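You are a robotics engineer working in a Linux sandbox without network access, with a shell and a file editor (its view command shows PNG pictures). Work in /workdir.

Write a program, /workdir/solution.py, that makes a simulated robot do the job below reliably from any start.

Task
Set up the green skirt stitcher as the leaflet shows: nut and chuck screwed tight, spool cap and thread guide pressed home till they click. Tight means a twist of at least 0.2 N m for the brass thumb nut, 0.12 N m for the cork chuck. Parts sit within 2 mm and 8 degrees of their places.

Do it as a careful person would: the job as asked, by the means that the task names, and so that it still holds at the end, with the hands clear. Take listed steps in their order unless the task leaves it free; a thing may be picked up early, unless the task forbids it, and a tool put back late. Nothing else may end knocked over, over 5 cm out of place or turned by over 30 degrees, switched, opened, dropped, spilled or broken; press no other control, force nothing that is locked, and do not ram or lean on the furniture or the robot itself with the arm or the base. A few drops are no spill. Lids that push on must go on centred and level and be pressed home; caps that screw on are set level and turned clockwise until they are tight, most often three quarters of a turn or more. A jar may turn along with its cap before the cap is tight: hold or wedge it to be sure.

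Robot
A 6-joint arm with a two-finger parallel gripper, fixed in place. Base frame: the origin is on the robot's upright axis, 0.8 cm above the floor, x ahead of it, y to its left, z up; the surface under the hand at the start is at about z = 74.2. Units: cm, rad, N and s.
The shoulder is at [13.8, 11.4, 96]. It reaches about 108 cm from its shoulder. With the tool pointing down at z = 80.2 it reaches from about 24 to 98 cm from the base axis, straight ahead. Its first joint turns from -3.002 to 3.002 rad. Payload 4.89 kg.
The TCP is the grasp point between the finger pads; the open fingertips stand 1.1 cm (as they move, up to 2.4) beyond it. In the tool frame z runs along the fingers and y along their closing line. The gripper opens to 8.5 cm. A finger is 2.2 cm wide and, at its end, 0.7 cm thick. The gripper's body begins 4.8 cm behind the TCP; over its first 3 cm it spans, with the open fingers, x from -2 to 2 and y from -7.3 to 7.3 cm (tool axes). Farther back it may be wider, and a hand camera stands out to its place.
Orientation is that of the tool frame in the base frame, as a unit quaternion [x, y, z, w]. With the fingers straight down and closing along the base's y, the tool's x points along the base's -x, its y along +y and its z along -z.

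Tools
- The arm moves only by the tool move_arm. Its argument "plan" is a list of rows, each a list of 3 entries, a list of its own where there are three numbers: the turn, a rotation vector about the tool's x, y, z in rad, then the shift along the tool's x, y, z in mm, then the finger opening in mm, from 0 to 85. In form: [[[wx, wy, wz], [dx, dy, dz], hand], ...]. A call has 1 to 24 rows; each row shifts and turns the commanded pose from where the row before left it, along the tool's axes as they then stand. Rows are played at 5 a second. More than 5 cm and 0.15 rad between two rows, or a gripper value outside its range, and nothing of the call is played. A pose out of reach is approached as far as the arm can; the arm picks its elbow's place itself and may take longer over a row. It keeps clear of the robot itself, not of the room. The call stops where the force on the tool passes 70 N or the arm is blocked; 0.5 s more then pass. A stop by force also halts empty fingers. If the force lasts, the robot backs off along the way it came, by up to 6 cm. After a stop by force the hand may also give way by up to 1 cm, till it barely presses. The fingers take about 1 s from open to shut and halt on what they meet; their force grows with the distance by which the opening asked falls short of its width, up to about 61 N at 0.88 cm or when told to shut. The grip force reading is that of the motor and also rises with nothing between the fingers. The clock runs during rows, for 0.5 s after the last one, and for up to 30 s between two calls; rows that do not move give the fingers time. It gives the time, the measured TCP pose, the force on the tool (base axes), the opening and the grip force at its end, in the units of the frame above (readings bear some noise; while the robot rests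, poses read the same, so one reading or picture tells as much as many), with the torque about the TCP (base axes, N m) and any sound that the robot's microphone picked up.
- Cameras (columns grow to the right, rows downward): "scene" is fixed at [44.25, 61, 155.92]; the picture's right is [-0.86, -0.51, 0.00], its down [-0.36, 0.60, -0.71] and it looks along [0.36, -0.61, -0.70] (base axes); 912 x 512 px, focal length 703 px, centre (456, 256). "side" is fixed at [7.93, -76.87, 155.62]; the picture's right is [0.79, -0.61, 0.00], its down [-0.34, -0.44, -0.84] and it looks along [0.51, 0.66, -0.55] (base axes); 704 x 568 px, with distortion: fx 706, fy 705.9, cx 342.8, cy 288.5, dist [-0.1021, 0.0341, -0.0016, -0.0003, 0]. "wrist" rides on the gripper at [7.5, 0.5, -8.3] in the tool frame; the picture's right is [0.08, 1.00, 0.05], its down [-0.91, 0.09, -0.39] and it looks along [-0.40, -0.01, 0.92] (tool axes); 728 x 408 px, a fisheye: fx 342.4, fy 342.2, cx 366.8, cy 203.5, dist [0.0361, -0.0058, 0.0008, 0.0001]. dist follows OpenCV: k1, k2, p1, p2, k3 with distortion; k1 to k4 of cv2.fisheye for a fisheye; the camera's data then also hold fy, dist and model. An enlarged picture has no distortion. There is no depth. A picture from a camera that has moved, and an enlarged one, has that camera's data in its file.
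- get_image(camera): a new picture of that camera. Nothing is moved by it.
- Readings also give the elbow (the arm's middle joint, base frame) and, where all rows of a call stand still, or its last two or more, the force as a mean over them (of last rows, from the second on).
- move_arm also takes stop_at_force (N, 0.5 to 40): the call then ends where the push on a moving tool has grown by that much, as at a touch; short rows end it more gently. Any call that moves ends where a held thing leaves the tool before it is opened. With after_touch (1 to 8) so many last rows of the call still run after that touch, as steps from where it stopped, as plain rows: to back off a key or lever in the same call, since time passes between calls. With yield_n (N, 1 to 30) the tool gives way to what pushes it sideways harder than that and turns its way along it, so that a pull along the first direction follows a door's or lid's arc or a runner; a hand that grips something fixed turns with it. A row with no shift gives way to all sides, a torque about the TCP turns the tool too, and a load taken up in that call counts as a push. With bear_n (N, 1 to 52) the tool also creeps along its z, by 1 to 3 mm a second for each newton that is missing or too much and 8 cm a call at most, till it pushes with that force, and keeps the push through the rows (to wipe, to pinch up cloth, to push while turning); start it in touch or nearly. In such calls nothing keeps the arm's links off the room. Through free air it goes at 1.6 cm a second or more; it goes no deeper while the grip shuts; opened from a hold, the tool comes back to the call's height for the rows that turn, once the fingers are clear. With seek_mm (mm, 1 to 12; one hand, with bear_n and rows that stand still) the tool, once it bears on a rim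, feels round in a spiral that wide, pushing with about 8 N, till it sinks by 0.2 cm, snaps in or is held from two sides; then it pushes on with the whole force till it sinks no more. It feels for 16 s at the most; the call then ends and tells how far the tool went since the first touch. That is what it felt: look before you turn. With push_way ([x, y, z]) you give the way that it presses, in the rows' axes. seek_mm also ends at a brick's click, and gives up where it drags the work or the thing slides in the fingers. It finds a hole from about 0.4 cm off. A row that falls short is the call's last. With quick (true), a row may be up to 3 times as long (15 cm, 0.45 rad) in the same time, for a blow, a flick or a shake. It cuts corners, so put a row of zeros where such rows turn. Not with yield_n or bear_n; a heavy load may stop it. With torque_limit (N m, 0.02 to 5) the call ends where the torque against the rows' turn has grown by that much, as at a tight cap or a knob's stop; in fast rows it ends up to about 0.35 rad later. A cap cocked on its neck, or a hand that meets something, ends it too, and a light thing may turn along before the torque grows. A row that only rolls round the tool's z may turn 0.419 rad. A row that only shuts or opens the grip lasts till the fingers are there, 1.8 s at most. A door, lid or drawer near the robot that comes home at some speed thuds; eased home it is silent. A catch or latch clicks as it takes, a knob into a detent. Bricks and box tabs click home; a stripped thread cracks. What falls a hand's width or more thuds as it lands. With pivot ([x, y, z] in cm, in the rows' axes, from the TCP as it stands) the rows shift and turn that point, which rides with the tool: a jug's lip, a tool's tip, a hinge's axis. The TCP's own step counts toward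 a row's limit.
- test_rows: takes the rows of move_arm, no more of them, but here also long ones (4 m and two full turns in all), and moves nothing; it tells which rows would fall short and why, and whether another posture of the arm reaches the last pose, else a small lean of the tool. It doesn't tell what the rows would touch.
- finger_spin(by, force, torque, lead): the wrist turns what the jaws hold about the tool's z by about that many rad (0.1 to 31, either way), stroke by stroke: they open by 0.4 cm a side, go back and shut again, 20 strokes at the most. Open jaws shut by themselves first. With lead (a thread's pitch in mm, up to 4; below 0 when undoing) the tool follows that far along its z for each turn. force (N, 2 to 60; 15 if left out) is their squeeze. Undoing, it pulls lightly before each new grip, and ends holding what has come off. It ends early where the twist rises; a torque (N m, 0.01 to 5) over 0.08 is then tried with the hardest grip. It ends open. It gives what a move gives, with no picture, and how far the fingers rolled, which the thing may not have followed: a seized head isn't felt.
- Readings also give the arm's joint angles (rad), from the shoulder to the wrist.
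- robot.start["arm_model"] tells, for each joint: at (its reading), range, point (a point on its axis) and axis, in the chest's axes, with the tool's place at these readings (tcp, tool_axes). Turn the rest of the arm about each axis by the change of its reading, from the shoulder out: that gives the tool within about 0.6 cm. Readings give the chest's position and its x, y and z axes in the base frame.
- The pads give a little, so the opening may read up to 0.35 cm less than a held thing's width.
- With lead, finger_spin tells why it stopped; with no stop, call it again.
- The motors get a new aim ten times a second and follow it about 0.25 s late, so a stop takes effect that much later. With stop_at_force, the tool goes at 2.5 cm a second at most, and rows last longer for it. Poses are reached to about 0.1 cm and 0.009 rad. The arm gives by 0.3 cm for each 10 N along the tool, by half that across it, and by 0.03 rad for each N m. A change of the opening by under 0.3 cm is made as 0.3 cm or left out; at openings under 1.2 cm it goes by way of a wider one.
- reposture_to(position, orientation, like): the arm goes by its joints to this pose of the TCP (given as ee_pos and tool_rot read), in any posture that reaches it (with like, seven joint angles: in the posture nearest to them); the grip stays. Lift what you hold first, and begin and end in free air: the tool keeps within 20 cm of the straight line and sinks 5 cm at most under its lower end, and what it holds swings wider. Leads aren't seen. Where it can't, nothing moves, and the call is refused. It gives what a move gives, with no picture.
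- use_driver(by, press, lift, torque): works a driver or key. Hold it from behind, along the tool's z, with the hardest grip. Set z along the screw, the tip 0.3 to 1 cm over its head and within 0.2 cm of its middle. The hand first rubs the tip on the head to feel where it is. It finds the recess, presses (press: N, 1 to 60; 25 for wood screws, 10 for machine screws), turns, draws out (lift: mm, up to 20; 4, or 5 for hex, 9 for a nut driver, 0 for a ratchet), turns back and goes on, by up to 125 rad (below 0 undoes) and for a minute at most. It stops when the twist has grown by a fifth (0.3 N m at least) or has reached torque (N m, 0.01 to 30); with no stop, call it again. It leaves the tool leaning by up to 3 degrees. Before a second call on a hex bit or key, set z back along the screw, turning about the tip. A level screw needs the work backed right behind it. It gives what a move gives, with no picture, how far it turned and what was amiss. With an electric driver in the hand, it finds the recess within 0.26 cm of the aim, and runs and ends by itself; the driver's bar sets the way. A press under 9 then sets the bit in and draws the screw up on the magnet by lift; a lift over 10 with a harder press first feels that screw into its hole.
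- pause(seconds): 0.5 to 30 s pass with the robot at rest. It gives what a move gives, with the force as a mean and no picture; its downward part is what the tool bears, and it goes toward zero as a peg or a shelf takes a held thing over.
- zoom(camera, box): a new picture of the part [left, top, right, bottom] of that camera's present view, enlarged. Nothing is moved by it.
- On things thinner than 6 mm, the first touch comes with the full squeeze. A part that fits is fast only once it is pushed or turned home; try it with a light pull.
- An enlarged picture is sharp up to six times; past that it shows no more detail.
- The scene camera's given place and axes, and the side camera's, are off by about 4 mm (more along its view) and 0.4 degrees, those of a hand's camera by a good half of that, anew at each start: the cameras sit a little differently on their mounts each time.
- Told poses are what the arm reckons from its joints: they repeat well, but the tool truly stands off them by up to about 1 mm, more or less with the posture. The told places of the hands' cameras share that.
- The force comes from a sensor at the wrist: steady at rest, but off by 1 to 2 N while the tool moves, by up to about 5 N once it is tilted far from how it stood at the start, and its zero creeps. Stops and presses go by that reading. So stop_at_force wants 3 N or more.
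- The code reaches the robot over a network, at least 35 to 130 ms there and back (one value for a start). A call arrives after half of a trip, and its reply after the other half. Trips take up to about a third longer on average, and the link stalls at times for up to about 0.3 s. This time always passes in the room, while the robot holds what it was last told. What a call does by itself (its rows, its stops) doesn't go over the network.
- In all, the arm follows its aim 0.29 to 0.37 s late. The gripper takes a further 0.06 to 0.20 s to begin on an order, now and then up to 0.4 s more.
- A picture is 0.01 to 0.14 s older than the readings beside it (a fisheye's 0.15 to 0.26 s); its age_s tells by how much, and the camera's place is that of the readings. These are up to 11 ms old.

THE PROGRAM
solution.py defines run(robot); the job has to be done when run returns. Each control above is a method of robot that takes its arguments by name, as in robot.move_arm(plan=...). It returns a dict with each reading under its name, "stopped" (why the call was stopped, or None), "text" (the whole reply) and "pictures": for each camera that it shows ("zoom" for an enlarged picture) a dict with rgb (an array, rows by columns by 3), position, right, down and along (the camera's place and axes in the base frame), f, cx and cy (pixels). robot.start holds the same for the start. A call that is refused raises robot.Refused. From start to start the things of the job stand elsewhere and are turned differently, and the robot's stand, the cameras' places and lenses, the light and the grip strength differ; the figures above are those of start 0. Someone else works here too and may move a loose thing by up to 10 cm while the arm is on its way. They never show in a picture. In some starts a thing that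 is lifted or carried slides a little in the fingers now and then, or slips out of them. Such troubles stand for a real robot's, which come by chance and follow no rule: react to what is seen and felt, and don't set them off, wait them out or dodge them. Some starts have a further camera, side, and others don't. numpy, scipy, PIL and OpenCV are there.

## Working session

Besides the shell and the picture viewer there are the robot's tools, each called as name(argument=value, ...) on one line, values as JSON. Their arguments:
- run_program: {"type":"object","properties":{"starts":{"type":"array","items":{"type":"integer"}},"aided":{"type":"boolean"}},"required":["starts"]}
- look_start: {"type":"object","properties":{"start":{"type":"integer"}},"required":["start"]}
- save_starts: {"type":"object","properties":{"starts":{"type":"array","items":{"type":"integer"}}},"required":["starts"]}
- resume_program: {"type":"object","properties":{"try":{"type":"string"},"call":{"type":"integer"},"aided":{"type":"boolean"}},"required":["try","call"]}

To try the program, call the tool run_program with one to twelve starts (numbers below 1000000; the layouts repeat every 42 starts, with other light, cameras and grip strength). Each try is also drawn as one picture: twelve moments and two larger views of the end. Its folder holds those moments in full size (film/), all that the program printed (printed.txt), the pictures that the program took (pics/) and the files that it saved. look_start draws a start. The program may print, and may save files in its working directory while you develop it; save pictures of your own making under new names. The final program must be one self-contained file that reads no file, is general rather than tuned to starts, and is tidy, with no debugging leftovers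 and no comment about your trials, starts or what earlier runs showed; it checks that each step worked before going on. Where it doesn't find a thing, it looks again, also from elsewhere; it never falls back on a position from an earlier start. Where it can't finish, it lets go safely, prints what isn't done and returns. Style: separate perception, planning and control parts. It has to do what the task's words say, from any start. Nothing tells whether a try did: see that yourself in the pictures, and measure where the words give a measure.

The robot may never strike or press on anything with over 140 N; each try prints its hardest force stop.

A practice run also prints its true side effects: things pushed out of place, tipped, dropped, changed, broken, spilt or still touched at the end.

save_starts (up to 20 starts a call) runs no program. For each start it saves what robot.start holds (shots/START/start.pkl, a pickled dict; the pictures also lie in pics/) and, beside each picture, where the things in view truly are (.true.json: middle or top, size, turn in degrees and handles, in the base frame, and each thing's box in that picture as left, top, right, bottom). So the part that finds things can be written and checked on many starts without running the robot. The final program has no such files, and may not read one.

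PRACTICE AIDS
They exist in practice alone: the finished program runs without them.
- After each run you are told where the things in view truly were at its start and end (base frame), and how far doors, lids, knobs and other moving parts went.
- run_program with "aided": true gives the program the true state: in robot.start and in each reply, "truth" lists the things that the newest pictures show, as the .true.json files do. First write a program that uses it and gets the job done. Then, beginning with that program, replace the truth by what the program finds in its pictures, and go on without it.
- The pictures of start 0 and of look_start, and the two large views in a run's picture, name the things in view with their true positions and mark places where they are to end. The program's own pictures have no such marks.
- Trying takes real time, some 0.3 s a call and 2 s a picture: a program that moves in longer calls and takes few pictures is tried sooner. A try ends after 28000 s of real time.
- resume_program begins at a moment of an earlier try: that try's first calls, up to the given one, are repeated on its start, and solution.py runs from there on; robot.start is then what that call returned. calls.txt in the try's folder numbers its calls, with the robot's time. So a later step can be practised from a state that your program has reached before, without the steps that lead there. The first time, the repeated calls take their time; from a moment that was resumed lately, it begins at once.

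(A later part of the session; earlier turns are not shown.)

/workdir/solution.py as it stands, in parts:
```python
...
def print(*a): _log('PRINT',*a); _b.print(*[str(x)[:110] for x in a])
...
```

run_program(starts=[5519,5982,6445,6908,7371,7834,8297,8760,9223,9686,10149,10612])

```text
start 5519: the program ran to its end; ended at 1354 s after 651 calls; force stops 0; side effects: none; picture: runs/036_start5519/film.png
truly, at the start (base frame, cm): spool seat middle [78.2, 61.8, 74.8], turned -77.0 degrees; thread spool middle [56.5, 36.6, 76.9], turned -46.0 degrees; brass pillar middle [62.3, 26.8, 75.8], turned -94.0 degrees; tension disc middle [62.4, 5.9, 76.2], turned -96.0 degrees; tension disc middle [60.7, 0.3, 76.2], turned 86.0 degrees; tension buffer middle [85.8, 7.7, 74.9], turned 89.0 degrees; bronze ring middle [71.4, 50.4, 74.7], turned 124.0 degrees; hand wheel middle [85.0, 49.7, 75.8], turned -25.0 degrees; spool cap middle [51.0, 50.3, 75.1], turned 105.0 degrees; brass thumb nut middle [60.2, 16.8, 75.1], turned 117.0 degrees; thread guide middle [88.3, 14.3, 75.1], turned -54.0 degrees; cork chuck middle [83.8, 42.2, 75.6], turned -112.0 degrees; steel washer middle [60.4, -15.6, 76.2], turned 106.0 degrees; yellow disc middle [53.8, -17.5, 76.2], turned 106.0 degrees; red disc middle [67.1, -13.8, 76.2], turned 106.0 degrees; peg board middle [61.0, -15.5, 75.5], turned -74.0 degrees
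truly, at the end (base frame, cm): spool seat middle [72.1, 33.9, 76.3], turned -94.0 degrees; thread spool middle [72.1, 33.9, 79.3], turned -61.0 degrees; brass pillar middle [72.5, 27.6, 77.2], turned -92.0 degrees; tension disc middle [72.5, 27.6, 78.8], turned -104.0 degrees; tension disc middle [72.5, 27.6, 79.2], turned 110.0 degrees; tension buffer middle [72.4, 27.6, 79.9], turned 105.0 degrees; bronze ring middle [73.3, 15.5, 76.2], turned 101.0 degrees; hand wheel middle [73.2, 15.5, 78.0], turned -65.0 degrees; spool cap middle [72.1, 33.9, 82.6], turned 90.0 degrees; brass thumb nut middle [72.5, 27.6, 81.2], turned -54.0 degrees; thread guide middle [74.4, 22.4, 78.7], turned -164.0 degrees; cork chuck middle [73.2, 15.4, 80.7], turned 117.0 degrees; parts board middle [68.2, 1.2, 75.5], turned -106.0 degrees; leaflet middle [105.8, 23.8, 88.4], turned -87.0 degrees; red disc middle [67.1, -13.8, 76.2], turned 106.0 degrees
hand wheel: it is no longer in its place
brass thumb nut: a move ended early (stopped in row 1: the held thing left the tool; the commanded pose is now
The stitcher is set up.

start 5982: the program ran to its end; ended at 1114 s after 559 calls; force stops 0; side effects: none; picture: runs/036_start5982/film.png
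truly, at the start (base frame, cm): spool seat middle [72.3, 20.8, 74.7], turned -49.0 degrees; thread spool middle [104.0, 32.4, 76.8], turned -157.0 degrees; brass pillar middle [90.4, 2.1, 75.6], turned 103.0 degrees; tension disc middle [71.7, -5.6, 76.1], turned 75.0 degrees; tension disc middle [68.5, -10.8, 76.1], turned 50.0 degrees; tension buffer middle [96.1, 4.7, 74.8], turned 140.0 degrees; bronze ring middle [102.8, 15.6, 74.6], turned 142.0 degrees; hand wheel middle [89.6, 35.6, 75.6], turned -53.0 degrees; spool cap middle [84.6, 42.7, 74.9], turned -47.0 degrees; brass thumb nut middle [74.5, 8.4, 74.9], turned 109.0 degrees; thread guide middle [69.5, 1.8, 74.9], turned 102.0 degrees; cork chuck middle [74.4, 26.4, 75.5], turned -150.0 degrees
truly, at the end (base frame, cm): spool seat middle [87.7, 20.4, 76.2], turned -33.0 degrees; thread spool middle [87.7, 20.5, 79.3], turned 173.0 degrees; brass pillar middle [86.0, 14.2, 77.2], turned 116.0 degrees; tension disc middle [86.1, 14.2, 79.2], turned 91.0 degrees; tension disc middle [86.0, 14.2, 78.8], turned 81.0 degrees; tension buffer middle [86.1, 14.2, 79.9], turned 136.0 degrees; bronze ring middle [82.9, 2.0, 76.1], turned 152.0 degrees; hand wheel middle [82.9, 2.0, 77.9], turned -83.0 degrees; spool cap middle [87.7, 20.5, 82.7], turned -62.0 degrees; brass thumb nut middle [86.1, 14.2, 81.2], turned -108.0 degrees; thread guide middle [86.2, 8.4, 78.7], turned 166.0 degrees; cork chuck middle [82.9, 2.0, 80.7], turned -172.0 degrees; parts board middle [76.2, -12.0, 75.4], turned -122.0 degrees; leaflet middle [116.2, 2.6, 88.1], turned -102.0 degrees
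The stitcher is set up.

start 6445: the program ran to its end; ended at 1047 s after 548 calls; force stops 0; side effects: none; picture: runs/036_start6445/film.png
truly, at the start (base frame, cm): spool seat middle [52.9, 40.7, 74.8], turned 89.0 degrees; thread spool middle [57.7, 45.7, 77.0], turned 154.0 degrees; brass pillar middle [80.2, 7.6, 75.8], turned -77.0 degrees; tension disc middle [56.7, -6.3, 76.3], turned 105.0 degrees; tension disc middle [59.0, -12.1, 76.3], turned -88.0 degrees; tension buffer middle [65.9, -7.1, 75.7], turned -55.0 degrees; bronze ring middle [82.3, 12.5, 74.7], turned 166.0 degrees; hand wheel middle [85.7, 28.2, 75.8], turned -175.0 degrees; spool cap middle [79.0, 33.7, 75.1], turned -23.0 degrees; brass thumb nut middle [59.4, 9.2, 75.1], turned -13.0 degrees; thread guide middle [80.5, 17.4, 75.1], turned -51.0 degrees; cork chuck middle [73.3, 51.6, 75.7], turned 79.0 degrees; parts board middle [64.7, -6.5, 75.6], turned -69.0 degrees; red disc middle [56.7, -24.4, 76.2], turned 70.0 degrees; steel washer middle [50.0, -21.9, 76.2], turned 70.0 degrees; yellow disc middle [43.4, -19.5, 76.2], turned 70.0 degrees
truly, at the end (base frame, cm): spool seat middle [70.3, 29.4, 76.4], turned 73.0 degrees; thread spool middle [70.2, 29.3, 79.6], turned 139.0 degrees; brass pillar middle [69.3, 22.8, 77.4], turned -73.0 degrees; tension disc middle [69.4, 22.8, 79.4], turned 136.0 degrees; tension disc middle [69.3, 22.7, 79.0], turned -58.0 degrees; tension buffer middle [69.4, 22.8, 80.2], turned -26.0 degrees; bronze ring middle [67.6, 10.0, 76.3], turned 163.0 degrees; hand wheel middle [67.6, 9.9, 78.2], turned 169.0 degrees; spool cap middle [70.2, 29.4, 83.0], turned -23.0 degrees; brass thumb nut middle [69.3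, 22.8, 81.5], turned -137.0 degrees; thread guide middle [70.2, 16.9, 78.9], turned 166.0 degrees; cork chuck middle [67.6, 10.0, 81.0], turned 107.0 degrees; parts board middle [64.7, -6.5, 75.6], turned -69.0 degrees; leaflet middle [101.6, 14.5, 87.4], turned -97.0 degrees
The stitcher is set up.

start 6908: the program ran to its end; ended at 1263 s after 648 calls; force stops 0; side effects: none; picture: runs/036_start6908/film.png
truly, at the start (base frame, cm): spool seat middle [51.5, 33.6, 76.1], turned 132.0 degrees; thread spool middle [69.5, 60.8, 78.3], turned -80.0 degrees; brass pillar middle [52.5, 18.1, 77.0], turned -38.0 degrees; tension disc middle [65.0, 11.8, 77.5], turned -68.0 degrees; tension disc middle [65.7, 5.6, 77.5], turned 92.0 degrees; tension buffer middle [83.5, 35.2, 76.1], turned 170.0 degrees; bronze ring middle [73.8, 66.1, 76.0], turned 121.0 degrees; hand wheel middle [45.0, 63.2, 77.0], turned -88.0 degrees; spool cap middle [55.1, 43.3, 76.3], turned 105.0 degrees; brass thumb nut middle [58.1, 28.1, 76.3], turned 19.0 degrees; thread guide middle [89.7, 17.2, 76.3], turned -4.0 degrees; cork chuck middle [59.8, 76.4, 76.9], turned 157.0 degrees; steel washer middle [64.3, -4.7, 77.6], turned 70.0 degrees; rubber foot middle [52.1, -14.8, 76.9], turned 53.0 degrees; yellow disc middle [57.1, -2.1, 77.6], turned 70.0 degrees; pink plume middle [67.0, -36.0, 82.7], turned -72.0 degrees
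truly, at the end (base frame, cm): spool seat middle [62.7, 45.8, 77.6], turned 138.0 degrees; thread spool middle [62.7, 45.9, 80.8], turned -78.0 degrees; brass pillar middle [64.4, 39.3, 78.6], turned 41.0 degrees; tension disc middle [64.4, 39.4, 80.3], turned -53.0 degrees; tension disc middle [64.4, 39.4, 80.7], turned 131.0 degrees; tension buffer middle [64.3, 39.4, 81.4], turned 178.0 degrees; bronze ring middle [67.6, 26.8, 77.5], turned 74.0 degrees; hand wheel middle [67.6, 26.8, 79.4], turned -118.0 degrees; spool cap middle [62.7, 45.8, 84.3], turned 105.0 degrees; brass thumb nut middle [64.4, 39.4, 82.8], turned -61.0 degrees; thread guide middle [67.4, 34.3, 80.2], turned -25.0 degrees; cork chuck middle [67.5, 26.8, 82.2], turned -75.0 degrees; parts board middle [72.7, 9.6, 76.8], turned -83.0 degrees; leaflet middle [97.5, 43.8, 89.1], turned -76.0 degrees; yellow disc middle [57.1, -2.1, 77.6], turned 70.0 degrees
brass pillar: a move ended early (stopped in row 3: the held thing left the tool; the commanded pose is now th
thread guide: a move ended early (stopped in row 19: the held thing left the tool; the commanded pose is now t
The stitcher is set up.

start 7371: the program ran to its end; ended at 1177 s after 573 calls; force stops 0; side effects: none; picture: runs/036_start7371/film.png
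truly, at the start (base frame, cm): spool seat middle [83.4, 31.3, 74.6], turned 57.0 degrees; thread spool middle [69.0, 31.6, 76.8], turned -122.0 degrees; brass pillar middle [80.5, -8.2, 75.6], turned -27.0 degrees; tension disc middle [63.6, -16.8, 76.0], turned -119.0 degrees; tension disc middle [62.5, -22.9, 76.0], turned -81.0 degrees; tension buffer middle [55.9, -7.7, 74.7], turned 141.0 degrees; bronze ring middle [100.0, 21.8, 74.5], turned 80.0 degrees; hand wheel middle [90.8, 3.8, 75.6], turned -25.0 degrees; spool cap middle [65.5, 22.1, 74.8], turned 151.0 degrees; brass thumb nut middle [76.8, -37.7, 74.8], turned -45.0 degrees; thread guide middle [91.5, -12.5, 74.9], turned 45.0 degrees; cork chuck middle [69.4, 16.0, 75.4], turned -100.0 degrees; steel washer middle [53.5, -27.3, 75.9], turned 34.0 degrees; yellow disc middle [49.6, -21.7, 75.9], turned 34.0 degrees; red disc middle [57.3, -32.9, 75.9], turned 34.0 degrees; peg board middle [53.8, -27.8, 75.2], turned -146.0 degrees
truly, at the end (base frame, cm): spool seat middle [78.6, 13.3, 76.1], turned 57.0 degrees; thread spool middle [78.6, 13.3, 79.3], turned -136.0 degrees; brass pillar middle [77.0, 6.9, 77.1], turned -16.0 degrees; tension disc middle [77.0, 6.9, 79.1], turned -89.0 degrees; tension disc middle [77.0, 7.0, 78.7], turned -7.0 degrees; tension buffer middle [77.0, 6.9, 79.9], turned 164.0 degrees; bronze ring middle [73.9, -5.4, 76.0], turned 28.0 degrees; hand wheel middle [74.0, -5.4, 77.9], turned -39.0 degrees; spool cap middle [78.6, 13.3, 82.7], turned 157.0 degrees; brass thumb nut middle [77.0, 6.9, 81.2], turned -1.0 degrees; thread guide middle [77.3, 1.1, 78.6], turned -49.0 degrees; cork chuck middle [73.9, -5.4, 80.7], turned 40.0 degrees; parts board middle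 [70.1, -21.1, 75.3], turned -100.0 degrees; leaflet middle [108.0, -4.8, 88.4], turned -104.0 degrees; yellow disc middle [49.6, -21.7, 75.9], turned 34.0 degrees; steel washer middle [53.5, -27.3, 75.9], turned 34.0 degrees
bronze ring: it is no longer in its place
thread guide: a move ended early (stopped in row 3: the held thing left the tool; the commanded pose is now th
The stitcher is set up.

start 7834: the program ran to its end; ended at 1163 s after 581 calls; force stops 0; side effects: none; picture: runs/036_start7834/film.png
truly, at the start (base frame, cm): spool seat middle [37.6, 36.4, 75.3], turned 177.0 degrees; thread spool middle [65.1, 46.5, 77.4], turned -167.0 degrees; brass pillar middle [70.8, -6.9, 76.2], turned -24.0 degrees; tension disc middle [53.8, 8.4, 76.7], turned -81.0 degrees; tension disc middle [54.6, 2.5, 76.7], turned 97.0 degrees; tension buffer middle [71.1, 26.3, 75.4], turned -22.0 degrees; bronze ring middle [44.4, 31.0, 75.2], turned -5.0 degrees; hand wheel middle [76.1, 47.6, 76.2], turned 51.0 degrees; spool cap middle [44.9, 41.4, 75.5], turned 82.0 degrees; brass thumb nut middle [63.0, 5.0, 76.3], turned 145.0 degrees; thread guide middle [50.5, 0.8, 76.0], turned 176.0 degrees; cork chuck middle [58.9, 54.5, 76.1], turned -79.0 degrees; steel washer middle [55.0, -11.6, 76.7], turned 94.0 degrees; yellow disc middle [48.0, -12.1, 76.7], turned 94.0 degrees; red disc middle [61.9, -11.1, 76.7], turned 94.0 degrees; peg board middle [55.6, -11.6, 76.0], turned -86.0 degrees
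truly, at the end (base frame, cm): spool seat middle [60.2, 38.0, 76.8], turned 157.0 degrees; thread spool middle [60.2, 37.9, 79.8], turned -167.0 degrees; brass pillar middle [61.0, 31.7, 77.7], turned 10.0 degrees; tension disc middle [61.0, 31.8, 79.3], turned -52.0 degrees; tension disc middle [61.0, 31.7, 79.6], turned 94.0 degrees; tension buffer middle [61.0, 31.8, 80.4], turned -24.0 degrees; bronze ring middle [62.5, 19.6, 76.7], turned -26.0 degrees; hand wheel middle [62.5, 19.6, 78.5], turned 33.0 degrees; spool cap middle [60.2, 38.0, 83.1], turned 64.0 degrees; brass thumb nut middle [61.0, 31.7, 81.6], turned 169.0 degrees; thread guide middle [63.2, 26.6, 79.2], turned -165.0 degrees; cork chuck middle [62.5, 19.6, 81.1], turned 67.0 degrees; leaflet middle [86.0, 20.3, 87.3], turned -82.0 degrees; parts board middle [61.1, 6.3, 76.0], turned -83.0 degrees
thread guide: the fingers were blocked on their way down
The stitcher is set up.

start 8297: the program ran to its end; ended at 1095 s after 547 calls; force stops 0; side effects: none; picture: runs/036_start8297/film.png
truly, at the start (base frame, cm): spool seat middle [59.7, 45.7, 74.6], turned 57.0 degrees; thread spool middle [66.2, 50.6, 77.0], turned 167.0 degrees; brass pillar middle [85.4, 27.6, 75.7], turned -80.0 degrees; tension disc middle [62.1, -6.8, 76.2], turned -90.0 degrees; tension disc middle [62.7, -13.6, 76.2], turned 102.0 degrees; tension buffer middle [73.0, -3.7, 75.6], turned -144.0 degrees; bronze ring middle [55.3, 23.1, 74.5], turned -116.0 degrees; hand wheel middle [76.8, 38.8, 75.7], turned 81.0 degrees; spool cap middle [90.5, 39.7, 74.9], turned 132.0 degrees; brass thumb nut middle [86.5, 6.0, 74.9], turned 37.0 degrees; thread guide middle [59.6, 12.6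, 74.9], turned -71.0 degrees; cork chuck middle [88.3, 14.1, 75.5], turned -110.0 degrees
truly, at the end (base frame, cm): spool seat middle [75.7, 29.2, 76.3], turned 41.0 degrees; thread spool middle [75.7, 29.1, 79.8], turned 151.0 degrees; brass pillar middle [75.4, 22.0, 77.4], turned -80.0 degrees; tension disc middle [75.3, 22.0, 79.2], turned -74.0 degrees; tension disc middle [75.3, 22.0, 79.6], turned 136.0 degrees; tension buffer middle [75.3, 22.0, 80.4], turned -126.0 degrees; bronze ring middle [74.7, 8.0, 76.2], turned -134.0 degrees; hand wheel middle [74.8, 8.0, 78.2], turned 51.0 degrees; spool cap middle [75.6, 29.2, 83.5], turned 134.0 degrees; brass thumb nut middle [75.3, 22.0, 81.9], turned -5.0 degrees; thread guide middle [76.9, 15.8, 79.1], turned -165.0 degrees; cork chuck middle [74.7, 8.0, 81.3], turned -23.0 degrees; leaflet middle [103.7, 16.0, 86.4], turned -91.0 degrees; parts board middle [70.3, -9.5, 75.4], turned -85.0 degrees
The stitcher is set up.

start 8760: the program ran to its end; ended at 1094 s after 550 calls; force stops 0; side effects: none; picture: runs/036_start8760/film.png
truly, at the start (base frame, cm): spool seat middle [39.7, 51.4, 74.7], turned -118.0 degrees; thread spool middle [61.0, 59.2, 76.9], turned 39.0 degrees; brass pillar middle [53.7, 15.1, 75.6], turned -89.0 degrees; tension disc middle [61.6, 10.3, 76.1], turned 75.0 degrees; tension disc middle [60.7, 4.1, 76.1], turned 92.0 degrees; tension buffer middle [78.6, 19.2, 74.8], turned -114.0 degrees; bronze ring middle [70.7, 27.9, 74.6], turned 153.0 degrees; hand wheel middle [73.6, 63.1, 75.6], turned 54.0 degrees; spool cap middle [55.9, 48.7, 74.9], turned -160.0 degrees; brass thumb nut middle [39.2, 22.3, 74.9], turned 144.0 degrees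; thread guide middle [81.2, 32.4, 75.0], turned -1.0 degrees; cork chuck middle [72.5, 39.5, 75.5], turned -162.0 degrees; yellow disc middle [46.9, -2.0, 76.2], turned 61.0 degrees
truly, at the end (base frame, cm): spool seat middle [60.5, 43.0, 76.2], turned -164.0 degrees; thread spool middle [60.5, 43.0, 79.4], turned 28.0 degrees; brass pillar middle [61.5, 36.5, 77.2], turned -75.0 degrees; tension disc middle [61.5, 36.5, 78.9], turned 97.0 degrees; tension disc middle [61.5, 36.4, 79.2], turned 130.0 degrees; tension buffer middle [61.5, 36.5, 80.0], turned -93.0 degrees; bronze ring middle [63.5, 23.8, 76.1], turned 153.0 degrees; hand wheel middle [63.5, 23.8, 78.0], turned 35.0 degrees; spool cap middle [60.5, 43.0, 82.8], turned 155.0 degrees; brass thumb nut middle [61.5, 36.5, 81.3], turned 109.0 degrees; thread guide middle [64.0, 31.2, 78.8], turned 180.0 degrees; cork chuck middle [63.5, 23.8, 80.8], turned -37.0 degrees; leaflet middle [94.6, 37.8, 88.2], turned -81.0 degrees; parts board middle [68.4, 6.2, 75.4], turned -98.0 degrees; yellow disc middle [46.9, -2.0, 76.2], turned 61.0 degrees
The stitcher is set up.

start 9223: the program ran to its end; ended at 1120 s after 547 calls; force stops 0; side effects: none; picture: runs/036_start9223/film.png
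truly, at the start (base frame, cm): spool seat middle [61.4, 51.3, 76.3], turned 150.0 degrees; thread spool middle [81.7, 57.8, 78.7], turned 8.0 degrees; brass pillar middle [52.4, 27.0, 77.4], turned -47.0 degrees; tension disc middle [64.5, 5.6, 77.9], turned 131.0 degrees; tension disc middle [67.1, -0.8, 77.9], turned -73.0 degrees; tension buffer middle [90.0, 13.3, 76.4], turned 150.0 degrees; bronze ring middle [49.5, 46.6, 76.2], turned -157.0 degrees; hand wheel middle [86.1, 30.4, 77.4], turned -67.0 degrees; spool cap middle [83.3, 44.9, 76.6], turned -97.0 degrees; brass thumb nut middle [77.9, 53.0, 76.6], turned -107.0 degrees; thread guide middle [84.0, 8.0, 77.5], turned -103.0 degrees; cork chuck middle [64.7, 35.3, 77.2], turned 9.0 degrees; yellow disc middle [61.9, -10.2, 77.7], turned 99.0 degrees; steel washer middle [68.8, -9.1, 77.6], turned 99.0 degrees; peg board middle [69.3, -9.0, 76.9], turned -81.0 degrees; parts board middle [73.3, 5.4, 77.1], turned -68.0 degrees
truly, at the end (base frame, cm): spool seat middle [73.1, 44.3, 78.0], turned 132.0 degrees; thread spool middle [73.1, 44.3, 81.5], turned -20.0 degrees; brass pillar middle [74.2, 37.1, 79.1], turned -32.0 degrees; tension disc middle [74.3, 37.1, 81.4], turned 160.0 degrees; tension disc middle [74.3, 37.1, 80.9], turned -43.0 degrees; tension buffer middle [74.2, 37.1, 82.2], turned 180.0 degrees; bronze ring middle [76.4, 23.0, 77.9], turned 179.0 degrees; hand wheel middle [76.5, 23.0, 80.0], turned -74.0 degrees; spool cap middle [73.1, 44.3, 85.3], turned -97.0 degrees; brass thumb nut middle [74.3, 37.1, 83.7], turned 56.0 degrees; thread guide middle [77.0, 31.2, 80.8], turned 179.0 degrees; cork chuck middle [76.5, 23.1, 83.1], turned -108.0 degrees; leaflet middle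 [107.4, 38.0, 90.1], turned -81.0 degrees; parts board middle [73.3, 5.4, 77.1], turned -68.0 degrees
The stitcher is set up.

start 9686: the program ran to its end; ended at 1248 s after 613 calls; force stops 0; side effects: none; picture: runs/036_start9686/film.png
truly, at the start (base frame, cm): spool seat middle [50.5, 42.7, 74.7], turned -46.0 degrees; thread spool middle [77.2, 54.1, 76.9], turned -178.0 degrees; brass pillar middle [53.8, 26.0, 75.7], turned -179.0 degrees; tension disc middle [67.8, 10.0, 76.2], turned -96.0 degrees; tension disc middle [68.8, 3.8, 76.2], turned -90.0 degrees; tension buffer middle [73.6, -4.0, 74.8], turned -10.0 degrees; bronze ring middle [84.9, 50.0, 74.6], turned -93.0 degrees; hand wheel middle [91.3, 55.9, 75.7], turned -93.0 degrees; spool cap middle [60.5, 56.3, 74.9], turned -143.0 degrees; brass thumb nut middle [52.7, 21.7, 74.9], turned 136.0 degrees; thread guide middle [64.4, 23.4, 75.0], turned -9.0 degrees; cork chuck middle [59.2, 41.2, 75.5], turned -141.0 degrees
truly, at the end (base frame, cm): spool seat middle [73.8, 40.8, 76.3], turned -61.0 degrees; thread spool middle [73.8, 40.8, 79.5], turned 174.0 degrees; brass pillar middle [73.3, 34.1, 77.3], turned 97.0 degrees; tension disc middle [73.3, 34.1, 79.4], turned -75.0 degrees; tension disc middle [73.2, 34.1, 79.0], turned -67.0 degrees; tension buffer middle [73.3, 34.1, 80.1], turned 21.0 degrees; bronze ring middle [72.2, 21.0, 76.2], turned -98.0 degrees; hand wheel middle [72.1, 21.1, 78.1], turned -135.0 degrees; spool cap middle [73.8, 40.8, 83.0], turned -165.0 degrees; brass thumb nut middle [73.3, 34.1, 81.5], turned 62.0 degrees; thread guide middle [74.5, 28.2, 78.9], turned 2.0 degrees; cork chuck middle [72.2, 21.0, 81.0],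 turned 0.0 degrees; parts board middle [75.7, 8.1, 75.4], turned -81.0 degrees; leaflet middle [106.0, 26.3, 87.3], turned -96.0 degrees; orange wheel middle [69.3, 67.6, 76.0], turned -128.0 degrees; steel washer middle [57.5, -5.6, 76.0], turned 68.0 degrees
brass pillar: a move ended early (stopped in row 3: the held thing left the tool; the commanded pose is now th
thread guide: it does not show between the fingers
The stitcher is set up.

start 10149: the program ran to its end; ended at 1238 s after 601 calls; force stops 0; side effects: none; picture: runs/036_start10149/film.png
truly, at the start (base frame, cm): spool seat middle [33.6, 63.1, 75.9], turned 168.0 degrees; thread spool middle [55.5, 75.8, 78.1], turned 80.0 degrees; brass pillar middle [66.4, 17.2, 77.7], turned 49.0 degrees; tension disc middle [53.8, 19.4, 77.4], turned 105.0 degrees; tension disc middle [54.7, 13.2, 77.4], turned 105.0 degrees; tension buffer middle [51.6, 31.7, 76.0], turned 4.0 degrees; bronze ring middle [48.2, 51.3, 75.8], turned -102.0 degrees; hand wheel middle [77.2, 35.0, 76.9], turned 64.0 degrees; spool cap middle [51.8, 61.2, 76.1], turned 34.0 degrees; brass thumb nut middle [64.8, 8.7, 76.1], turned -172.0 degrees; thread guide middle [72.7, 15.2, 76.9], turned 55.0 degrees; cork chuck middle [72.7, 47.9, 76.7], turned -83.0 degrees; parts board middle [61.6, 17.3, 76.6], turned -82.0 degrees; yellow disc middle [50.6, -0.8, 77.2], turned 90.0 degrees; steel washer middle [57.5, -0.8, 77.2], turned 90.0 degrees; peg board middle [58.1, -0.8, 76.5], turned -90.0 degrees
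truly, at the end (base frame, cm): spool seat middle [60.3, 53.0, 77.5], turned 142.0 degrees; thread spool middle [60.4, 53.0, 80.7], turned 62.0 degrees; brass pillar middle [61.7, 46.4, 78.4], turned 80.0 degrees; tension disc middle [61.7, 46.4, 80.1], turned 125.0 degrees; tension disc middle [61.7, 46.5, 80.5], turned 134.0 degrees; tension buffer middle [61.7, 46.5, 81.3], turned -16.0 degrees; bronze ring middle [64.5, 33.7, 77.4], turned -93.0 degrees; hand wheel middle [64.5, 33.8, 79.2], turned 63.0 degrees; spool cap middle [60.3, 53.0, 84.2], turned 18.0 degrees; brass thumb nut middle [61.7, 46.4, 82.6], turned 51.0 degrees; thread guide middle [64.6, 41.2, 80.0], turned -131.0 degrees; cork chuck middle [64.5, 33.7, 82.1], turned 67.0 degrees; parts board middle [62.0, 17.0, 76.6], turned -82.0 degrees; leaflet middle [97.1, 40.0, 88.1], turned -79.0 degrees
brass pillar: it is no longer in its place
thread guide: a move ended early (stopped in row 17: the held thing left the tool; the commanded pose is now t
The stitcher is set up.

start 10612: the program ran to its end; ended at 1208 s after 594 calls; force stops 0; side effects: none; picture: runs/036_start10612/film.png
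truly, at the start (base frame, cm): spool seat middle [98.0, 35.9, 75.6], turned -82.0 degrees; thread spool middle [66.8, 17.3, 77.7], turned -149.0 degrees; brass pillar middle [67.1, 10.2, 76.5], turned 163.0 degrees; tension disc middle [68.6, -3.6, 77.0], turned -109.0 degrees; tension disc middle [66.4, -9.2, 77.0], turned 49.0 degrees; tension buffer middle [83.0, -21.2, 75.7], turned 152.0 degrees; bronze ring middle [88.2, 35.2, 75.5], turned 53.0 degrees; hand wheel middle [78.8, 34.8, 76.5], turned -8.0 degrees; spool cap middle [95.9, 25.0, 75.8], turned 7.0 degrees; brass thumb nut middle [87.3, 0.2, 75.8], turned -64.0 degrees; thread guide middle [86.5, 10.6, 75.8], turned 157.0 degrees; cork chuck middle [62.5, 41.4, 76.4], turned -172.0 degrees; yellow disc middle [57.5, -20.5, 77.1], turned 69.0 degrees; parts board middle [74.0, -9.1, 76.3], turned -112.0 degrees; steel washer middle [64.6, -23.3, 77.1], turned 69.0 degrees; peg board middle [65.2, -23.5, 76.4], turned -111.0 degrees
truly, at the end (base frame, cm): spool seat middle [81.2, 22.7, 77.1], turned -79.0 degrees; thread spool middle [81.1, 22.7, 80.1], turned -150.0 degrees; brass pillar middle [80.3, 16.4, 78.0], turned 163.0 degrees; tension disc middle [80.3, 16.4, 79.6], turned -87.0 degrees; tension disc middle [80.3, 16.4, 79.9], turned 79.0 degrees; tension buffer middle [80.3, 16.4, 80.7], turned 174.0 degrees; bronze ring middle [78.7, 4.2, 77.0], turned 24.0 degrees; hand wheel middle [78.7, 4.2, 78.7], turned -31.0 degrees; spool cap middle [81.1, 22.7, 83.4], turned 1.0 degrees; brass thumb nut middle [80.3, 16.4, 82.0], turned -167.0 degrees; thread guide middle [81.1, 10.8, 79.5], turned 73.0 degrees; cork chuck middle [78.6, 4.2, 81.5], turned 74.0 degrees; parts board middle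 [74.0, -9.1, 76.3], turned -112.0 degrees; leaflet middle [112.4, 8.3, 88.1], turned -98.0 degrees
thread guide: a move ended early (stopped in row 3: the held thing left the tool; the commanded pose is now th
The stitcher is set up.
```

```bash
cd /workdir && cat mk.sh && ./mk.sh && wc -l solution.py && grep -n "open(\|pickle\|trace\|truth\|TODO\|debug" solution.py | head -20; python -m pyflakes solution.py 2>&1 | head
```

```text
#!/bin/bash
cd /workdir; cat src/[a-e]_*.py "$@" > solution.py
1724 solution.py
python3.13: No module named pyflakes
```

```bash
cd /workdir && sed -n 1,420p solution.py
```

```text
"""Sets up the skirt stitcher: twelve parts go onto four posts in the leaflet's order.

The file has five parts: the model of the kit, perception, planning, control and the job.
Lengths are in cm, angles in rad and forces in N, in the robot's base frame unless noted.
"""
from contextlib import suppress
from dataclasses import dataclass, replace
from functools import cached_property
from itertools import product

import cv2
import numpy as np
from scipy.optimize import least_squares
from scipy.spatial import cKDTree
from scipy.spatial.transform import Rotation

# ======================================================================================
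# Model: geometry helpers and the shapes of the kit
# ======================================================================================

UP = np.array([0.0, 0.0, 1.0])


class Setback(Exception):
    """A step did not work out; the job may try it again."""


class Stuck(Exception):
    """The job can't go on."""


def first(items):
    return items[0]


def unit(v):
    v = np.asarray(v, float)
    return v / np.maximum(np.linalg.norm(v, axis=-1, keepdims=True), 1e-12)


def level(angle):
    """The level unit vector with this bearing."""
    return np.array([np.cos(angle), np.sin(angle), 0.0])


def bearing(v):
    return np.arctan2(v[1], v[0])


def span(v):
    """The level length of a vector, or of each in an array."""
    return np.hypot(v[..., 0], v[..., 1])


def angle_between(a, b):
    return np.arctan2(np.linalg.norm(np.cross(a, b)), np.dot(a, b))


def turn(vector):
    return Rotation.from_rotvec(vector).as_matrix()


def turn_vector(matrix):
    return Rotation.from_matrix(matrix).as_rotvec()


def swing(a, b):
    """The shortest rotation that takes direction a to direction b."""
    about = np.cross(a, b)
    if np.linalg.norm(about) < 1e-9:
        about = np.cross(a, np.eye(3)[np.argmin(np.abs(a))])
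    return turn(unit(about) * angle_between(a, b))


@dataclass(frozen=True, eq=False)
class Pose:
    """A frame: its origin p, and its axes as the columns of R."""
    p: np.ndarray
    R: np.ndarray

    @property
    def axis(self):
        return self.R[:, 2]

    def __matmul__(self, other):
        return Pose(self.p + self.R @ other.p, self.R @ other.R)

    def inverse(self):
        return Pose(-self.p @ self.R, self.R.T)

    def outward(self, points):
        return np.asarray(points, float) @ self.R.T + self.p

    def inward(self, points):
        return (np.asarray(points, float) - self.p) @ self.R

    def shifted(self, shift):
        return Pose(self.p + shift, self.R)


class Shape:
    """A solid of revolution about its middle, from an outline of (radius, height) corners."""
    CELL = 0.01

    def __init__(self, outline, scale=1.0):
        corners = np.array(outline, float) * scale
        self.radius, self.height = corners.max(0)
        self.outline = corners - [0.0, self.height / 2]
        self.extent = np.hypot(self.radius, self.height / 2)
        self.tipping = np.arctan2(corners[corners[:, 1] == 0, 0].max(), self.height / 2)
        grid = np.zeros((int(self.height / self.CELL) + 6, int(self.radius / self.CELL) + 4), np.uint8)
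        cv2.fillPoly(grid, [np.round(corners / self.CELL + [0, 2]).astype(np.int32)], 1)
        self.section = cv2.erode(grid, np.ones((3, 3))) > 0
        profile, _ = join([segment(a, b, 0.25) for a, b in zip(self.outline, np.roll(self.outline, -1, 0))])
        self.skin, _ = join([circle(r, z, int(2 * np.pi * r / 0.25) + 1) for r, z in profile if r > 0])

    def contains(self, points):
        rows, columns = self.section.shape
        r = np.minimum(span(points) / self.CELL + 0.5, columns - 1)
        z = np.clip((points[..., 2] + self.height / 2) / self.CELL + 2.5, 0, rows - 1)
        return self.section[z.astype(int), r.astype(int)]

    def drop(self, axis):
        """How far the lowest point lies under the middle when the solid has this axis."""
        return np.max(self.outline[:, 0] * span(axis) - self.outline[:, 1] * axis[2])

    def rims(self, spacing):
        """Points and tangents on the circles that the outline's sharp corners sweep."""
        sides = unit(self.outline - np.roll(self.outline, 1, 0))
        sharp = self.outline[np.sum(sides * np.roll(sides, -1, 0), 1) < 0.75]
        return join([circle(r, z, int(np.clip(2 * np.pi * r / spacing, 12, 64))) for r, z in sharp if r > 0])

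    def shows(self, points, eye):
        """Which of these points on the surface can be seen from the eye."""
        steps = np.r_[0.02, 0.04, np.arange(0.07, 2 * self.extent, 0.1)]
        return ~self.contains(points[:, None] + steps[:, None] * unit(eye - points)[:, None]).any(1)

    def contour(self, eye, spacing=0.12):
        """Points and tangents of the rims and silhouette lines that show from the eye."""
        curves = [self.rims(spacing)]
        for (r, z), (dr, dz) in zip(self.outline, np.roll(self.outline, -1, 0) - self.outline):
            if dz < spacing:
                continue
            facing = (r + dr / dz * (eye[2] - z)) / max(span(eye), 1e-6)
            for side in (-1, 1) if abs(facing) < 1 else ():
                out = level(bearing(eye) + side * np.arccos(facing))
                curves.append(segment(out * r + UP * z, out * (r + dr) + UP * (z + dz), spacing))
        points, tangents = join(curves)
        seen = self.shows(points, eye)
        return points[seen], tangents[seen]


def circle(radius, height, count):
    a = np.arange(count) * 2 * np.pi / count
    points = np.column_stack([radius * np.cos(a), radius * np.sin(a), np.full(count, height)])
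    return points, np.column_stack([-np.sin(a), np.cos(a), np.zeros(count)])


def segment(a, b, spacing):
    count = int(np.ceil(np.linalg.norm(b - a) / spacing))
    share = (np.arange(count)[:, None] + 0.5) / count
    return a + share * (b - a), np.tile(unit(b - a), (count, 1))


def join(pairs):
    return tuple(np.concatenate(side) for side in zip(*pairs))


def tube(outer, inner, height, bevel, lead=0.08):
    return ((inner + lead, 0), (outer - bevel, 0), (outer, bevel), (outer, height - bevel),
            (outer - bevel, height), (inner + lead, height), (inner, height - lead), (inner, lead))


# The stitcher at its nominal size. The origin is the middle of the plate's top, x runs from
# the spool pin to the wheel spindle, and the name label lies on the side of negative y.
PLATE_HALF = np.array([15.0, 6.25])
PLATE_THICKNESS = 1.6
LABEL = np.array([[-9.0, -5.3, 0.03], [3.0, -5.3, 0.03], [3.0, -3.9, 0.03], [-9.0, -3.9, 0.03]])
BOLT, BOLT_RADIUS = np.array([13.9, 5.1, 0.1]), 0.57
BARE_PLATE = np.array([4.0, -2.5, 0.0])
POSTS = {
    "pin": ((-10.8, 0.5), ((0, 0), (0.4, 0), (0.4, 7.25), (0.28, 7.4), (0, 7.4))),
    "stud": ((-4.0, 0.5), ((0, 0), (0.3, 0), (0.3, 4.63), (0.3, 6.05), (0.2, 6.2), (0, 6.2))),
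    "socket": ((1.8, 2.2), ((0.435, 0), (1.0, 0), (1.0, 1.55), (0.95, 1.6), (0.53, 1.6), (0.435, 1.5))),
    "spindle": ((9.2, 0.5), ((0, 0), (0.6, 0), (0.6, 3.7), (0.4, 3.85), (0.4, 4.68), (0.3, 4.85), (0, 4.85))),
}

# Colours as the lowest and highest (hue in degrees, saturation, value), with the label as white.
BLACK = (-90, 0.0, 0.0), (270, 0.3, 0.52)
STEEL = (-90, 0.0, 0.38), (270, 0.24, 9.0)
RED = (-18, 0.42, 0.3), (12, 1.0, 9.0)
PINK = (-75, 0.1, 0.5), (12, 0.42, 9.0)
BLUE = (200, 0.35, 0.2), (245, 1.0, 9.0)
YELLOW = (33, 0.56, 0.45), (64, 1.0, 9.0)
BRASS = (27, 0.57, 0.12), (64, 1.0, 9.0)
BRONZE = (6, 0.46, 0.2), (32, 1.0, 9.0)
ORANGE = (8, 0.52, 0.25), (42, 1.0, 9.0)
COLOUR_LEEWAY = (-8, -0.1, -0.1), (8, 0.1, 0.15)
ANY_PALE = (0, 0.15, 1.0)


@dataclass(frozen=True)
class Kind:
    """A kind of part at its nominal size.

    The pads hold it at one of the (radius, height) `grips`, best at the first. Between the heights
    `plain` it is grey or white instead of `colour`. It usually rests at one of the `tilts` from upright,
    and at least the share `least_match` of its edges shows in a picture.
    """
    name: str
    colour: tuple
    grips: tuple
    outline: tuple
    reversible: bool = False
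    plain: tuple = (-1.0, -1.0)
    tilts: tuple = (0.0,)
    least_match: float = 0.45


RING = Kind("bronze ring", BRONZE, ((1.5, 0.4),), tube(1.5, 0.64, 0.8, 0.05), reversible=True)
PILLAR = Kind("brass pillar", BRASS, ((0.8, 2.0),), tube(0.8, 0.333, 3.0, 0.05), reversible=True)
SEAT = Kind("spool seat", BLACK, ((2.2, 0.5),), tube(2.2, 0.44, 1.0, 0.05), reversible=True, least_match=0.52)
DISC = Kind("tension disc", STEEL, ((1.4, 0.2),), tube(1.4, 0.333, 0.4, 0.1, 0.06), reversible=True)
BUFFER = Kind("tension buffer", YELLOW, ((0.9, 0.6),), tube(0.9, 0.333, 1.2, 0.15), reversible=True)
SPOOL = Kind("thread spool", RED, ((1.9, 4.9),), (
    (0.52, 0), (1.9, 0), (1.9, 0.35), (1.7, 0.35), (1.7, 5.15), (1.9, 5.15), (1.9, 5.5), (0.52, 5.5),
    (0.44, 5.42), (0.44, 0.08)), reversible=True, plain=(0.36, 5.14), least_match=0.4)
WHEEL = Kind("hand wheel", BLACK, ((1.39, 2.7), (3.93, 0.4)), (
    (0.71, 0), (3.97, 0), (3.97, 0.8), (1.39, 0.8), (1.39, 2.95), (1.34, 3.0), (0.71, 3.0), (0.63, 2.92),
    (0.63, 0.08)))
GUIDE = Kind("thread guide", PINK, ((0.9, 4.9), (0.7, 2.5)), (
    (0, 0), (0.3, 0), (0.4, 0.1), (0.4, 1.4), (0.7, 1.4), (0.7, 4.2), (0.9, 4.2), (0.9, 4.5), (0.65, 4.86),
    (0.65, 4.94), (0.9, 5.3), (0.9, 5.56), (0.87, 5.63), (0.7, 5.8), (0, 5.8)),
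    plain=(-1.0, 4.19), tilts=(1.33, 1.52, 1.7), least_match=0.33)
CHUCK = Kind("cork chuck", ORANGE, ((1.8, 1.9),), (
    (0.51, 0), (1.75, 0), (1.8, 0.05), (1.8, 1.15), (1.75, 1.2), (1.8, 1.25), (1.8, 2.65), (1.75, 2.7),
    (1.46, 2.7), (1.38, 2.62), (1.38, 1.26), (0.435, 1.14), (0.435, 0.08)))
NUT = Kind("brass thumb nut", BRASS, ((1.33, 1.45),), (
    (0.41, 0), (0.68, 0), (0.73, 0.05), (0.73, 0.5), (1.28, 0.5), (1.33, 0.55), (1.33, 1.45), (1.28, 1.5),
    (0.41, 1.5), (0.33, 1.42), (0.33, 0.08)), tilts=(0.0, 0.75))
CAP = Kind("spool cap", BLUE, ((1.4, 1.3),), (
    (0.51, 0), (1.35, 0), (1.4, 0.05), (1.4, 1.3), (1.2, 1.5), (0, 1.5), (0, 0.95), (0.43, 0.95), (0.43, 0.08)))
KINDS = (RING, PILLAR, SEAT, WHEEL, DISC, SPOOL, GUIDE, BUFFER, CHUCK, NUT, CAP)


@dataclass(frozen=True)
class Step:
    """A part's place: its post and the height of its foot. It may click home or need a twist (N m)."""
    kind: Kind
    post: str
    seat: float
    clicks: bool = False
    twist: float = 0.0

    @property
    def stands_off(self):
        """How far over its seat the part may stay until it is pressed or screwed down."""
        return 0.8 if self.twist else 0.3 if self.clicks else 0.0


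STEPS = (
    Step(RING, "spindle", 0.0), Step(PILLAR, "stud", 0.0), Step(SEAT, "pin", 0.0),
    Step(WHEEL, "spindle", 0.8), Step(DISC, "stud", 3.0), Step(SPOOL, "pin", 1.0),
    Step(DISC, "stud", 3.4),
    Step(GUIDE, "socket", 0.2, clicks=True), Step(BUFFER, "stud", 3.8),
    Step(CHUCK, "spindle", 3.8, twist=0.12), Step(NUT, "stud", 5.0, twist=0.2), Step(CAP, "pin", 6.5, clicks=True),
)


@dataclass(frozen=True, eq=False)
class Part:
    """A part somewhere: its pose has z along its axis; `match` is the share of its edges that were seen."""
    kind: Kind
    shape: Shape
    pose: Pose
    match: float = 0.0

    @property
    def foot(self):
        return self.pose.p - self.pose.axis * self.shape.height / 2

    @property
    def lowest(self):
        return self.pose.p[2] - self.shape.drop(self.pose.axis)

    @property
    def tilt(self):
        return angle_between(self.pose.axis, UP)

    @property
    def skin(self):
        return self.pose.outward(self.shape.skin)

    def overlaps(self, other):
        """Whether the two can't both lie where they seem to."""
        return (span(other.pose.p - self.pose.p) < 0.8 * max(other.shape.radius, self.shape.radius)
                or self.shape.contains(self.pose.inward(other.skin)).mean() > 0.04)

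    def moved(self, frame):
        return replace(self, pose=frame @ self.pose)

    def shifted(self, shift):
        return replace(self, pose=self.pose.shifted(shift))

    def pointed(self, axis):
        """The part turned about its middle to have this axis."""
        return replace(self, pose=Pose(self.pose.p, swing(self.pose.axis, axis) @ self.pose.R))

    def flipped(self):
        return self.pointed(-self.pose.axis)


# ======================================================================================
# Perception
# ======================================================================================

class View:
    """A picture without distortion. `mount` corrects the told camera pose: shift, then turn."""

    def __init__(self, picture, mount=np.zeros(6)):
        self.rgb = picture["rgb"]
        axes = np.column_stack([picture[name] for name in ("right", "down", "along")])
        self.told = Pose(np.array(picture["position"], float), Rotation.from_matrix(axes).as_matrix())
        self.camera = nudged(self.told, mount)
        self.focal = float(picture["f"])
        self.centre = np.array([picture["cx"], picture["cy"]], float) - 0.5
        self.smooth = cv2.GaussianBlur(self.rgb.astype(np.float32), (0, 0), 0.9)
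        self.tone = np.log(self.smooth + 25.0)

    def project(self, points, mount=None):
        local = (self.camera if mount is None else nudged(self.told, mount)).inward(points)
        return local[..., :2] / np.maximum(local[..., 2:], 1e-3) * self.focal + self.centre

    def on_plane(self, pixels, height):
        """Where the rays through these pixels meet a level plane."""
        flat = (np.asarray(pixels, float) - self.centre) / self.focal
        rays = np.concatenate([flat, np.ones_like(flat[..., :1])], -1) @ self.camera.R.T
        return self.camera.p + rays * (height - self.camera.p[2]) / np.minimum(rays[..., 2:], -1e-3)

    def inside(self, pixels, margin=3):
        return np.all((pixels >= margin) & (pixels < np.array(self.rgb.shape[1::-1]) - margin), -1)

    def from_above(self, middle, half, cell):
        """The level square round `middle` as seen from above: colours, points, and which show."""
        steps = np.arange(-half, half, cell)
        points = middle + np.stack([*np.meshgrid(steps, steps), np.zeros((len(steps),) * 2)], -1)
        pixels = self.project(points)
        return sample(self.smooth, pixels), points, self.inside(pixels)


def nudged(pose, change):
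    """The pose shifted by change[:3] and turned by change[3:6], both in its own axes."""
    return pose @ Pose(np.asarray(change[:3]), turn(change[3:6]))


def sample(image, pixels):
    pixels = np.asarray(pixels, np.float32)
    return cv2.remap(image, pixels[..., 0], pixels[..., 1], cv2.INTER_LINEAR, borderMode=cv2.BORDER_REPLICATE)


def blobs(mask, least):
    """The connected regions of a mask that have at least so many cells, largest first."""
    count, labels, stats, _ = cv2.connectedComponentsWithStats(mask.astype(np.uint8))
    order = sorted(range(1, count), key=lambda i: -stats[i, cv2.CC_STAT_AREA])
    return [labels == i for i in order if stats[i, cv2.CC_STAT_AREA] >= least]


def rectangle(points):
    """The smallest level rectangle round points: its pose (x along the length) and its sides."""
    (x, y), (length, width), degrees = cv2.minAreaRect(points[:, :2].astype(np.float32))
    if length < width:
        length, width, degrees = width, length, degrees + 90
    return Pose(np.array([x, y, points[0, 2]]), turn(UP * np.radians(degrees))), np.array([length, width])


def edges_near(view, pixels, normals, reach):
    """Offsets and strengths (0 to 1) of the picture's edges along each normal."""
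    steps = np.arange(-reach - 2, reach + 3)
    along = normals[:, ::-1] * [-1, 1]
    line = pixels[:, None] + steps[:, None] * normals[:, None]
    left, middle, right = (sample(view.tone, line + k * along[:, None]) for k in (-1.5, 0.0, 1.5))
    mean = (left + middle + right) / 3
    across = np.linalg.norm(mean[:, 2:] - mean[:, :-2], axis=-1) / 2
    aslant = np.linalg.norm(right - left, axis=-1)[:, 2:-2] / 3
    before, here, after = across[:, :-2], across[:, 1:-1], across[:, 2:]
    peak = (here > before) & (here >= after) & (aslant < 0.5 * here) & view.inside(pixels)[:, None]
    fine = 0.5 * (before - after) / np.minimum(before - 2 * here + after, -1e-9)
    return steps[2:-2] + np.where(peak, fine, 0.0), peak * here ** 2 / (here ** 2 + 0.025 ** 2)


def align(views, contour, draw, start, spread, reaches, prior=None):
    """Fits a model's edges to those of the pictures, from coarse to fine.

    contour(x, view) gives the model's visible points and tangents, draw(x, k, points) their
    pixels in view k. `spread` tells how far each parameter may stray from `prior`, `reaches`
    how many pixels away edges are sought. Gives the parameters and each view's share of matches.
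    """
    x, spread = np.array(start, float), np.array(spread, float)
    prior = x.copy() if prior is None else prior
    for reach in reaches:
        curves = [contour(x, view) for view in views]

        def drawn(values, ahead=0.0):
            return [draw(values, k, points + ahead * tangents) for k, (points, tangents) in enumerate(curves)]

        pixels = drawn(x)
        normals = [unit((b - a)[:, ::-1] * [-1, 1]) for a, b in zip(pixels, drawn(x, 0.01))]
        offsets, strengths = join([edges_near(*each, 2 * reach) for each in zip(views, pixels, normals)])
        flat, across, rows = np.concatenate(pixels), np.concatenate(normals), np.arange(len(offsets))
        slopes = np.column_stack([np.sum((np.concatenate(drawn(x + 1e-3 * spread * e)) - flat) * across, 1) / 1e-3
                                  for e in np.eye(len(x))])
        step = np.zeros(len(x))
        for width in np.geomspace(reach, reach / 2, 6):
            pull = strengths * np.exp(-0.5 * ((offsets - (slopes @ step)[:, None]) / width) ** 2)
            best = pull.argmax(1)
            weighted = slopes.T * pull[rows, best] / (3 * width) ** 2
            step = np.linalg.solve(weighted @ slopes + np.eye(len(x)),
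                                   weighted @ offsets[rows, best] - (x - prior) / spread)
        x = x + step * spread
    matches = np.split(pull[rows, best], np.cumsum([len(p) for p in pixels])[:-1])
```

```bash
cd /workdir && ./mk.sh && cat src/[a-e]_*.py | cmp - solution.py && python -c "import ast;ast.parse(open('solution.py').read());print('ok')" && md5sum solution.py && tail -n 60 solution.py
```

```text
ok
bd3f66c525684a62e65652eb6243e9bf  solution.py
        self.grip = replace(grip, part=grip.part.moved(arm.pose.inverse() @ tool))

    def thread(self, placing, step):
        """Lines the held part up with its post and lowers it; tells if it went on."""
        arm, top, goal = self.arm, self.stitcher.post_top(step.post), self.grip.part.moved(placing.tool)
        self.go(placing.hover)
        self.look_at_held()
        if self.held.tilt > 0.07 or self.held.lowest < top[2] + 0.45:
            return False
        arm.clicked = False
        arm.creep(top + UP * 0.3 - self.held.foot)
        arm.lower(self.held.lowest - goal.lowest)
        engaged = top[2] - 0.25
        if arm.holds(self.grip.width) and self.held.foot[2] > engaged:
            arm.seek()
            self.look_at_held()
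        if not arm.holds(self.grip.width):
            raise Setback("it slipped from the fingers")
        return self.held.foot[2] < engaged and span(self.held.foot - top) < 0.3

    def press_home(self, step):
        """Presses on the part with closed fingertips; tells if it has clicked and sits in its place."""
        home = self.stitcher.seated(step)
        self.go(self.planner().over(home.foot + UP * (home.shape.height + 2.0), 0.0), 0.0)
        self.arm.lower(2.3)
        self.arm.press()
        self.arm.slide(UP * 3.0)
        return self.arm.clicked and self.is_home(step)

    def screw_tight(self, step):
        """Spins the part down and twists it; tells if it has taken the twist and sits in its place."""
        arm, home = self.arm, self.stitcher.seated(step)
        radius, height = np.array(step.kind.grips[0]) * self.stitcher.scale
        tool = self.planner().over(home.foot + UP * (height + 0.4 - Planner.HALF_PAD), 2 * radius)
        self.go(tool.shifted(UP * 3.0), 2 * radius + Grip.SLACK)
        self.reach_down(tool)
        for _ in range(4):
            stopped = arm.spin(step.twist + 0.06)
            arm.follow(self.kinematics.path(arm.joints, tool))
            if stopped:
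                break
        felt = arm.twist(2 * radius, step.twist + 0.3)
        self.let_go()
        return felt > step.twist + 0.1 and self.is_home(step)

    def is_home(self, step):
        part, _ = self.look_at_post(step, self.TOLERANCE)
        return self.stitcher.has_on(part, step, self.TOLERANCE)


def run(robot):
    job = Job(robot)
    try:
        job.run()
    except (Setback, Stuck) as reason:
        print(f"Stopped: {reason}.")
    with suppress(Setback):
        job.withdraw()
    left = [step.kind.name for step in STEPS if step not in job.done]
    print(f"Not done: {', '.join(left)}." if left else "The stitcher is set up.")
```

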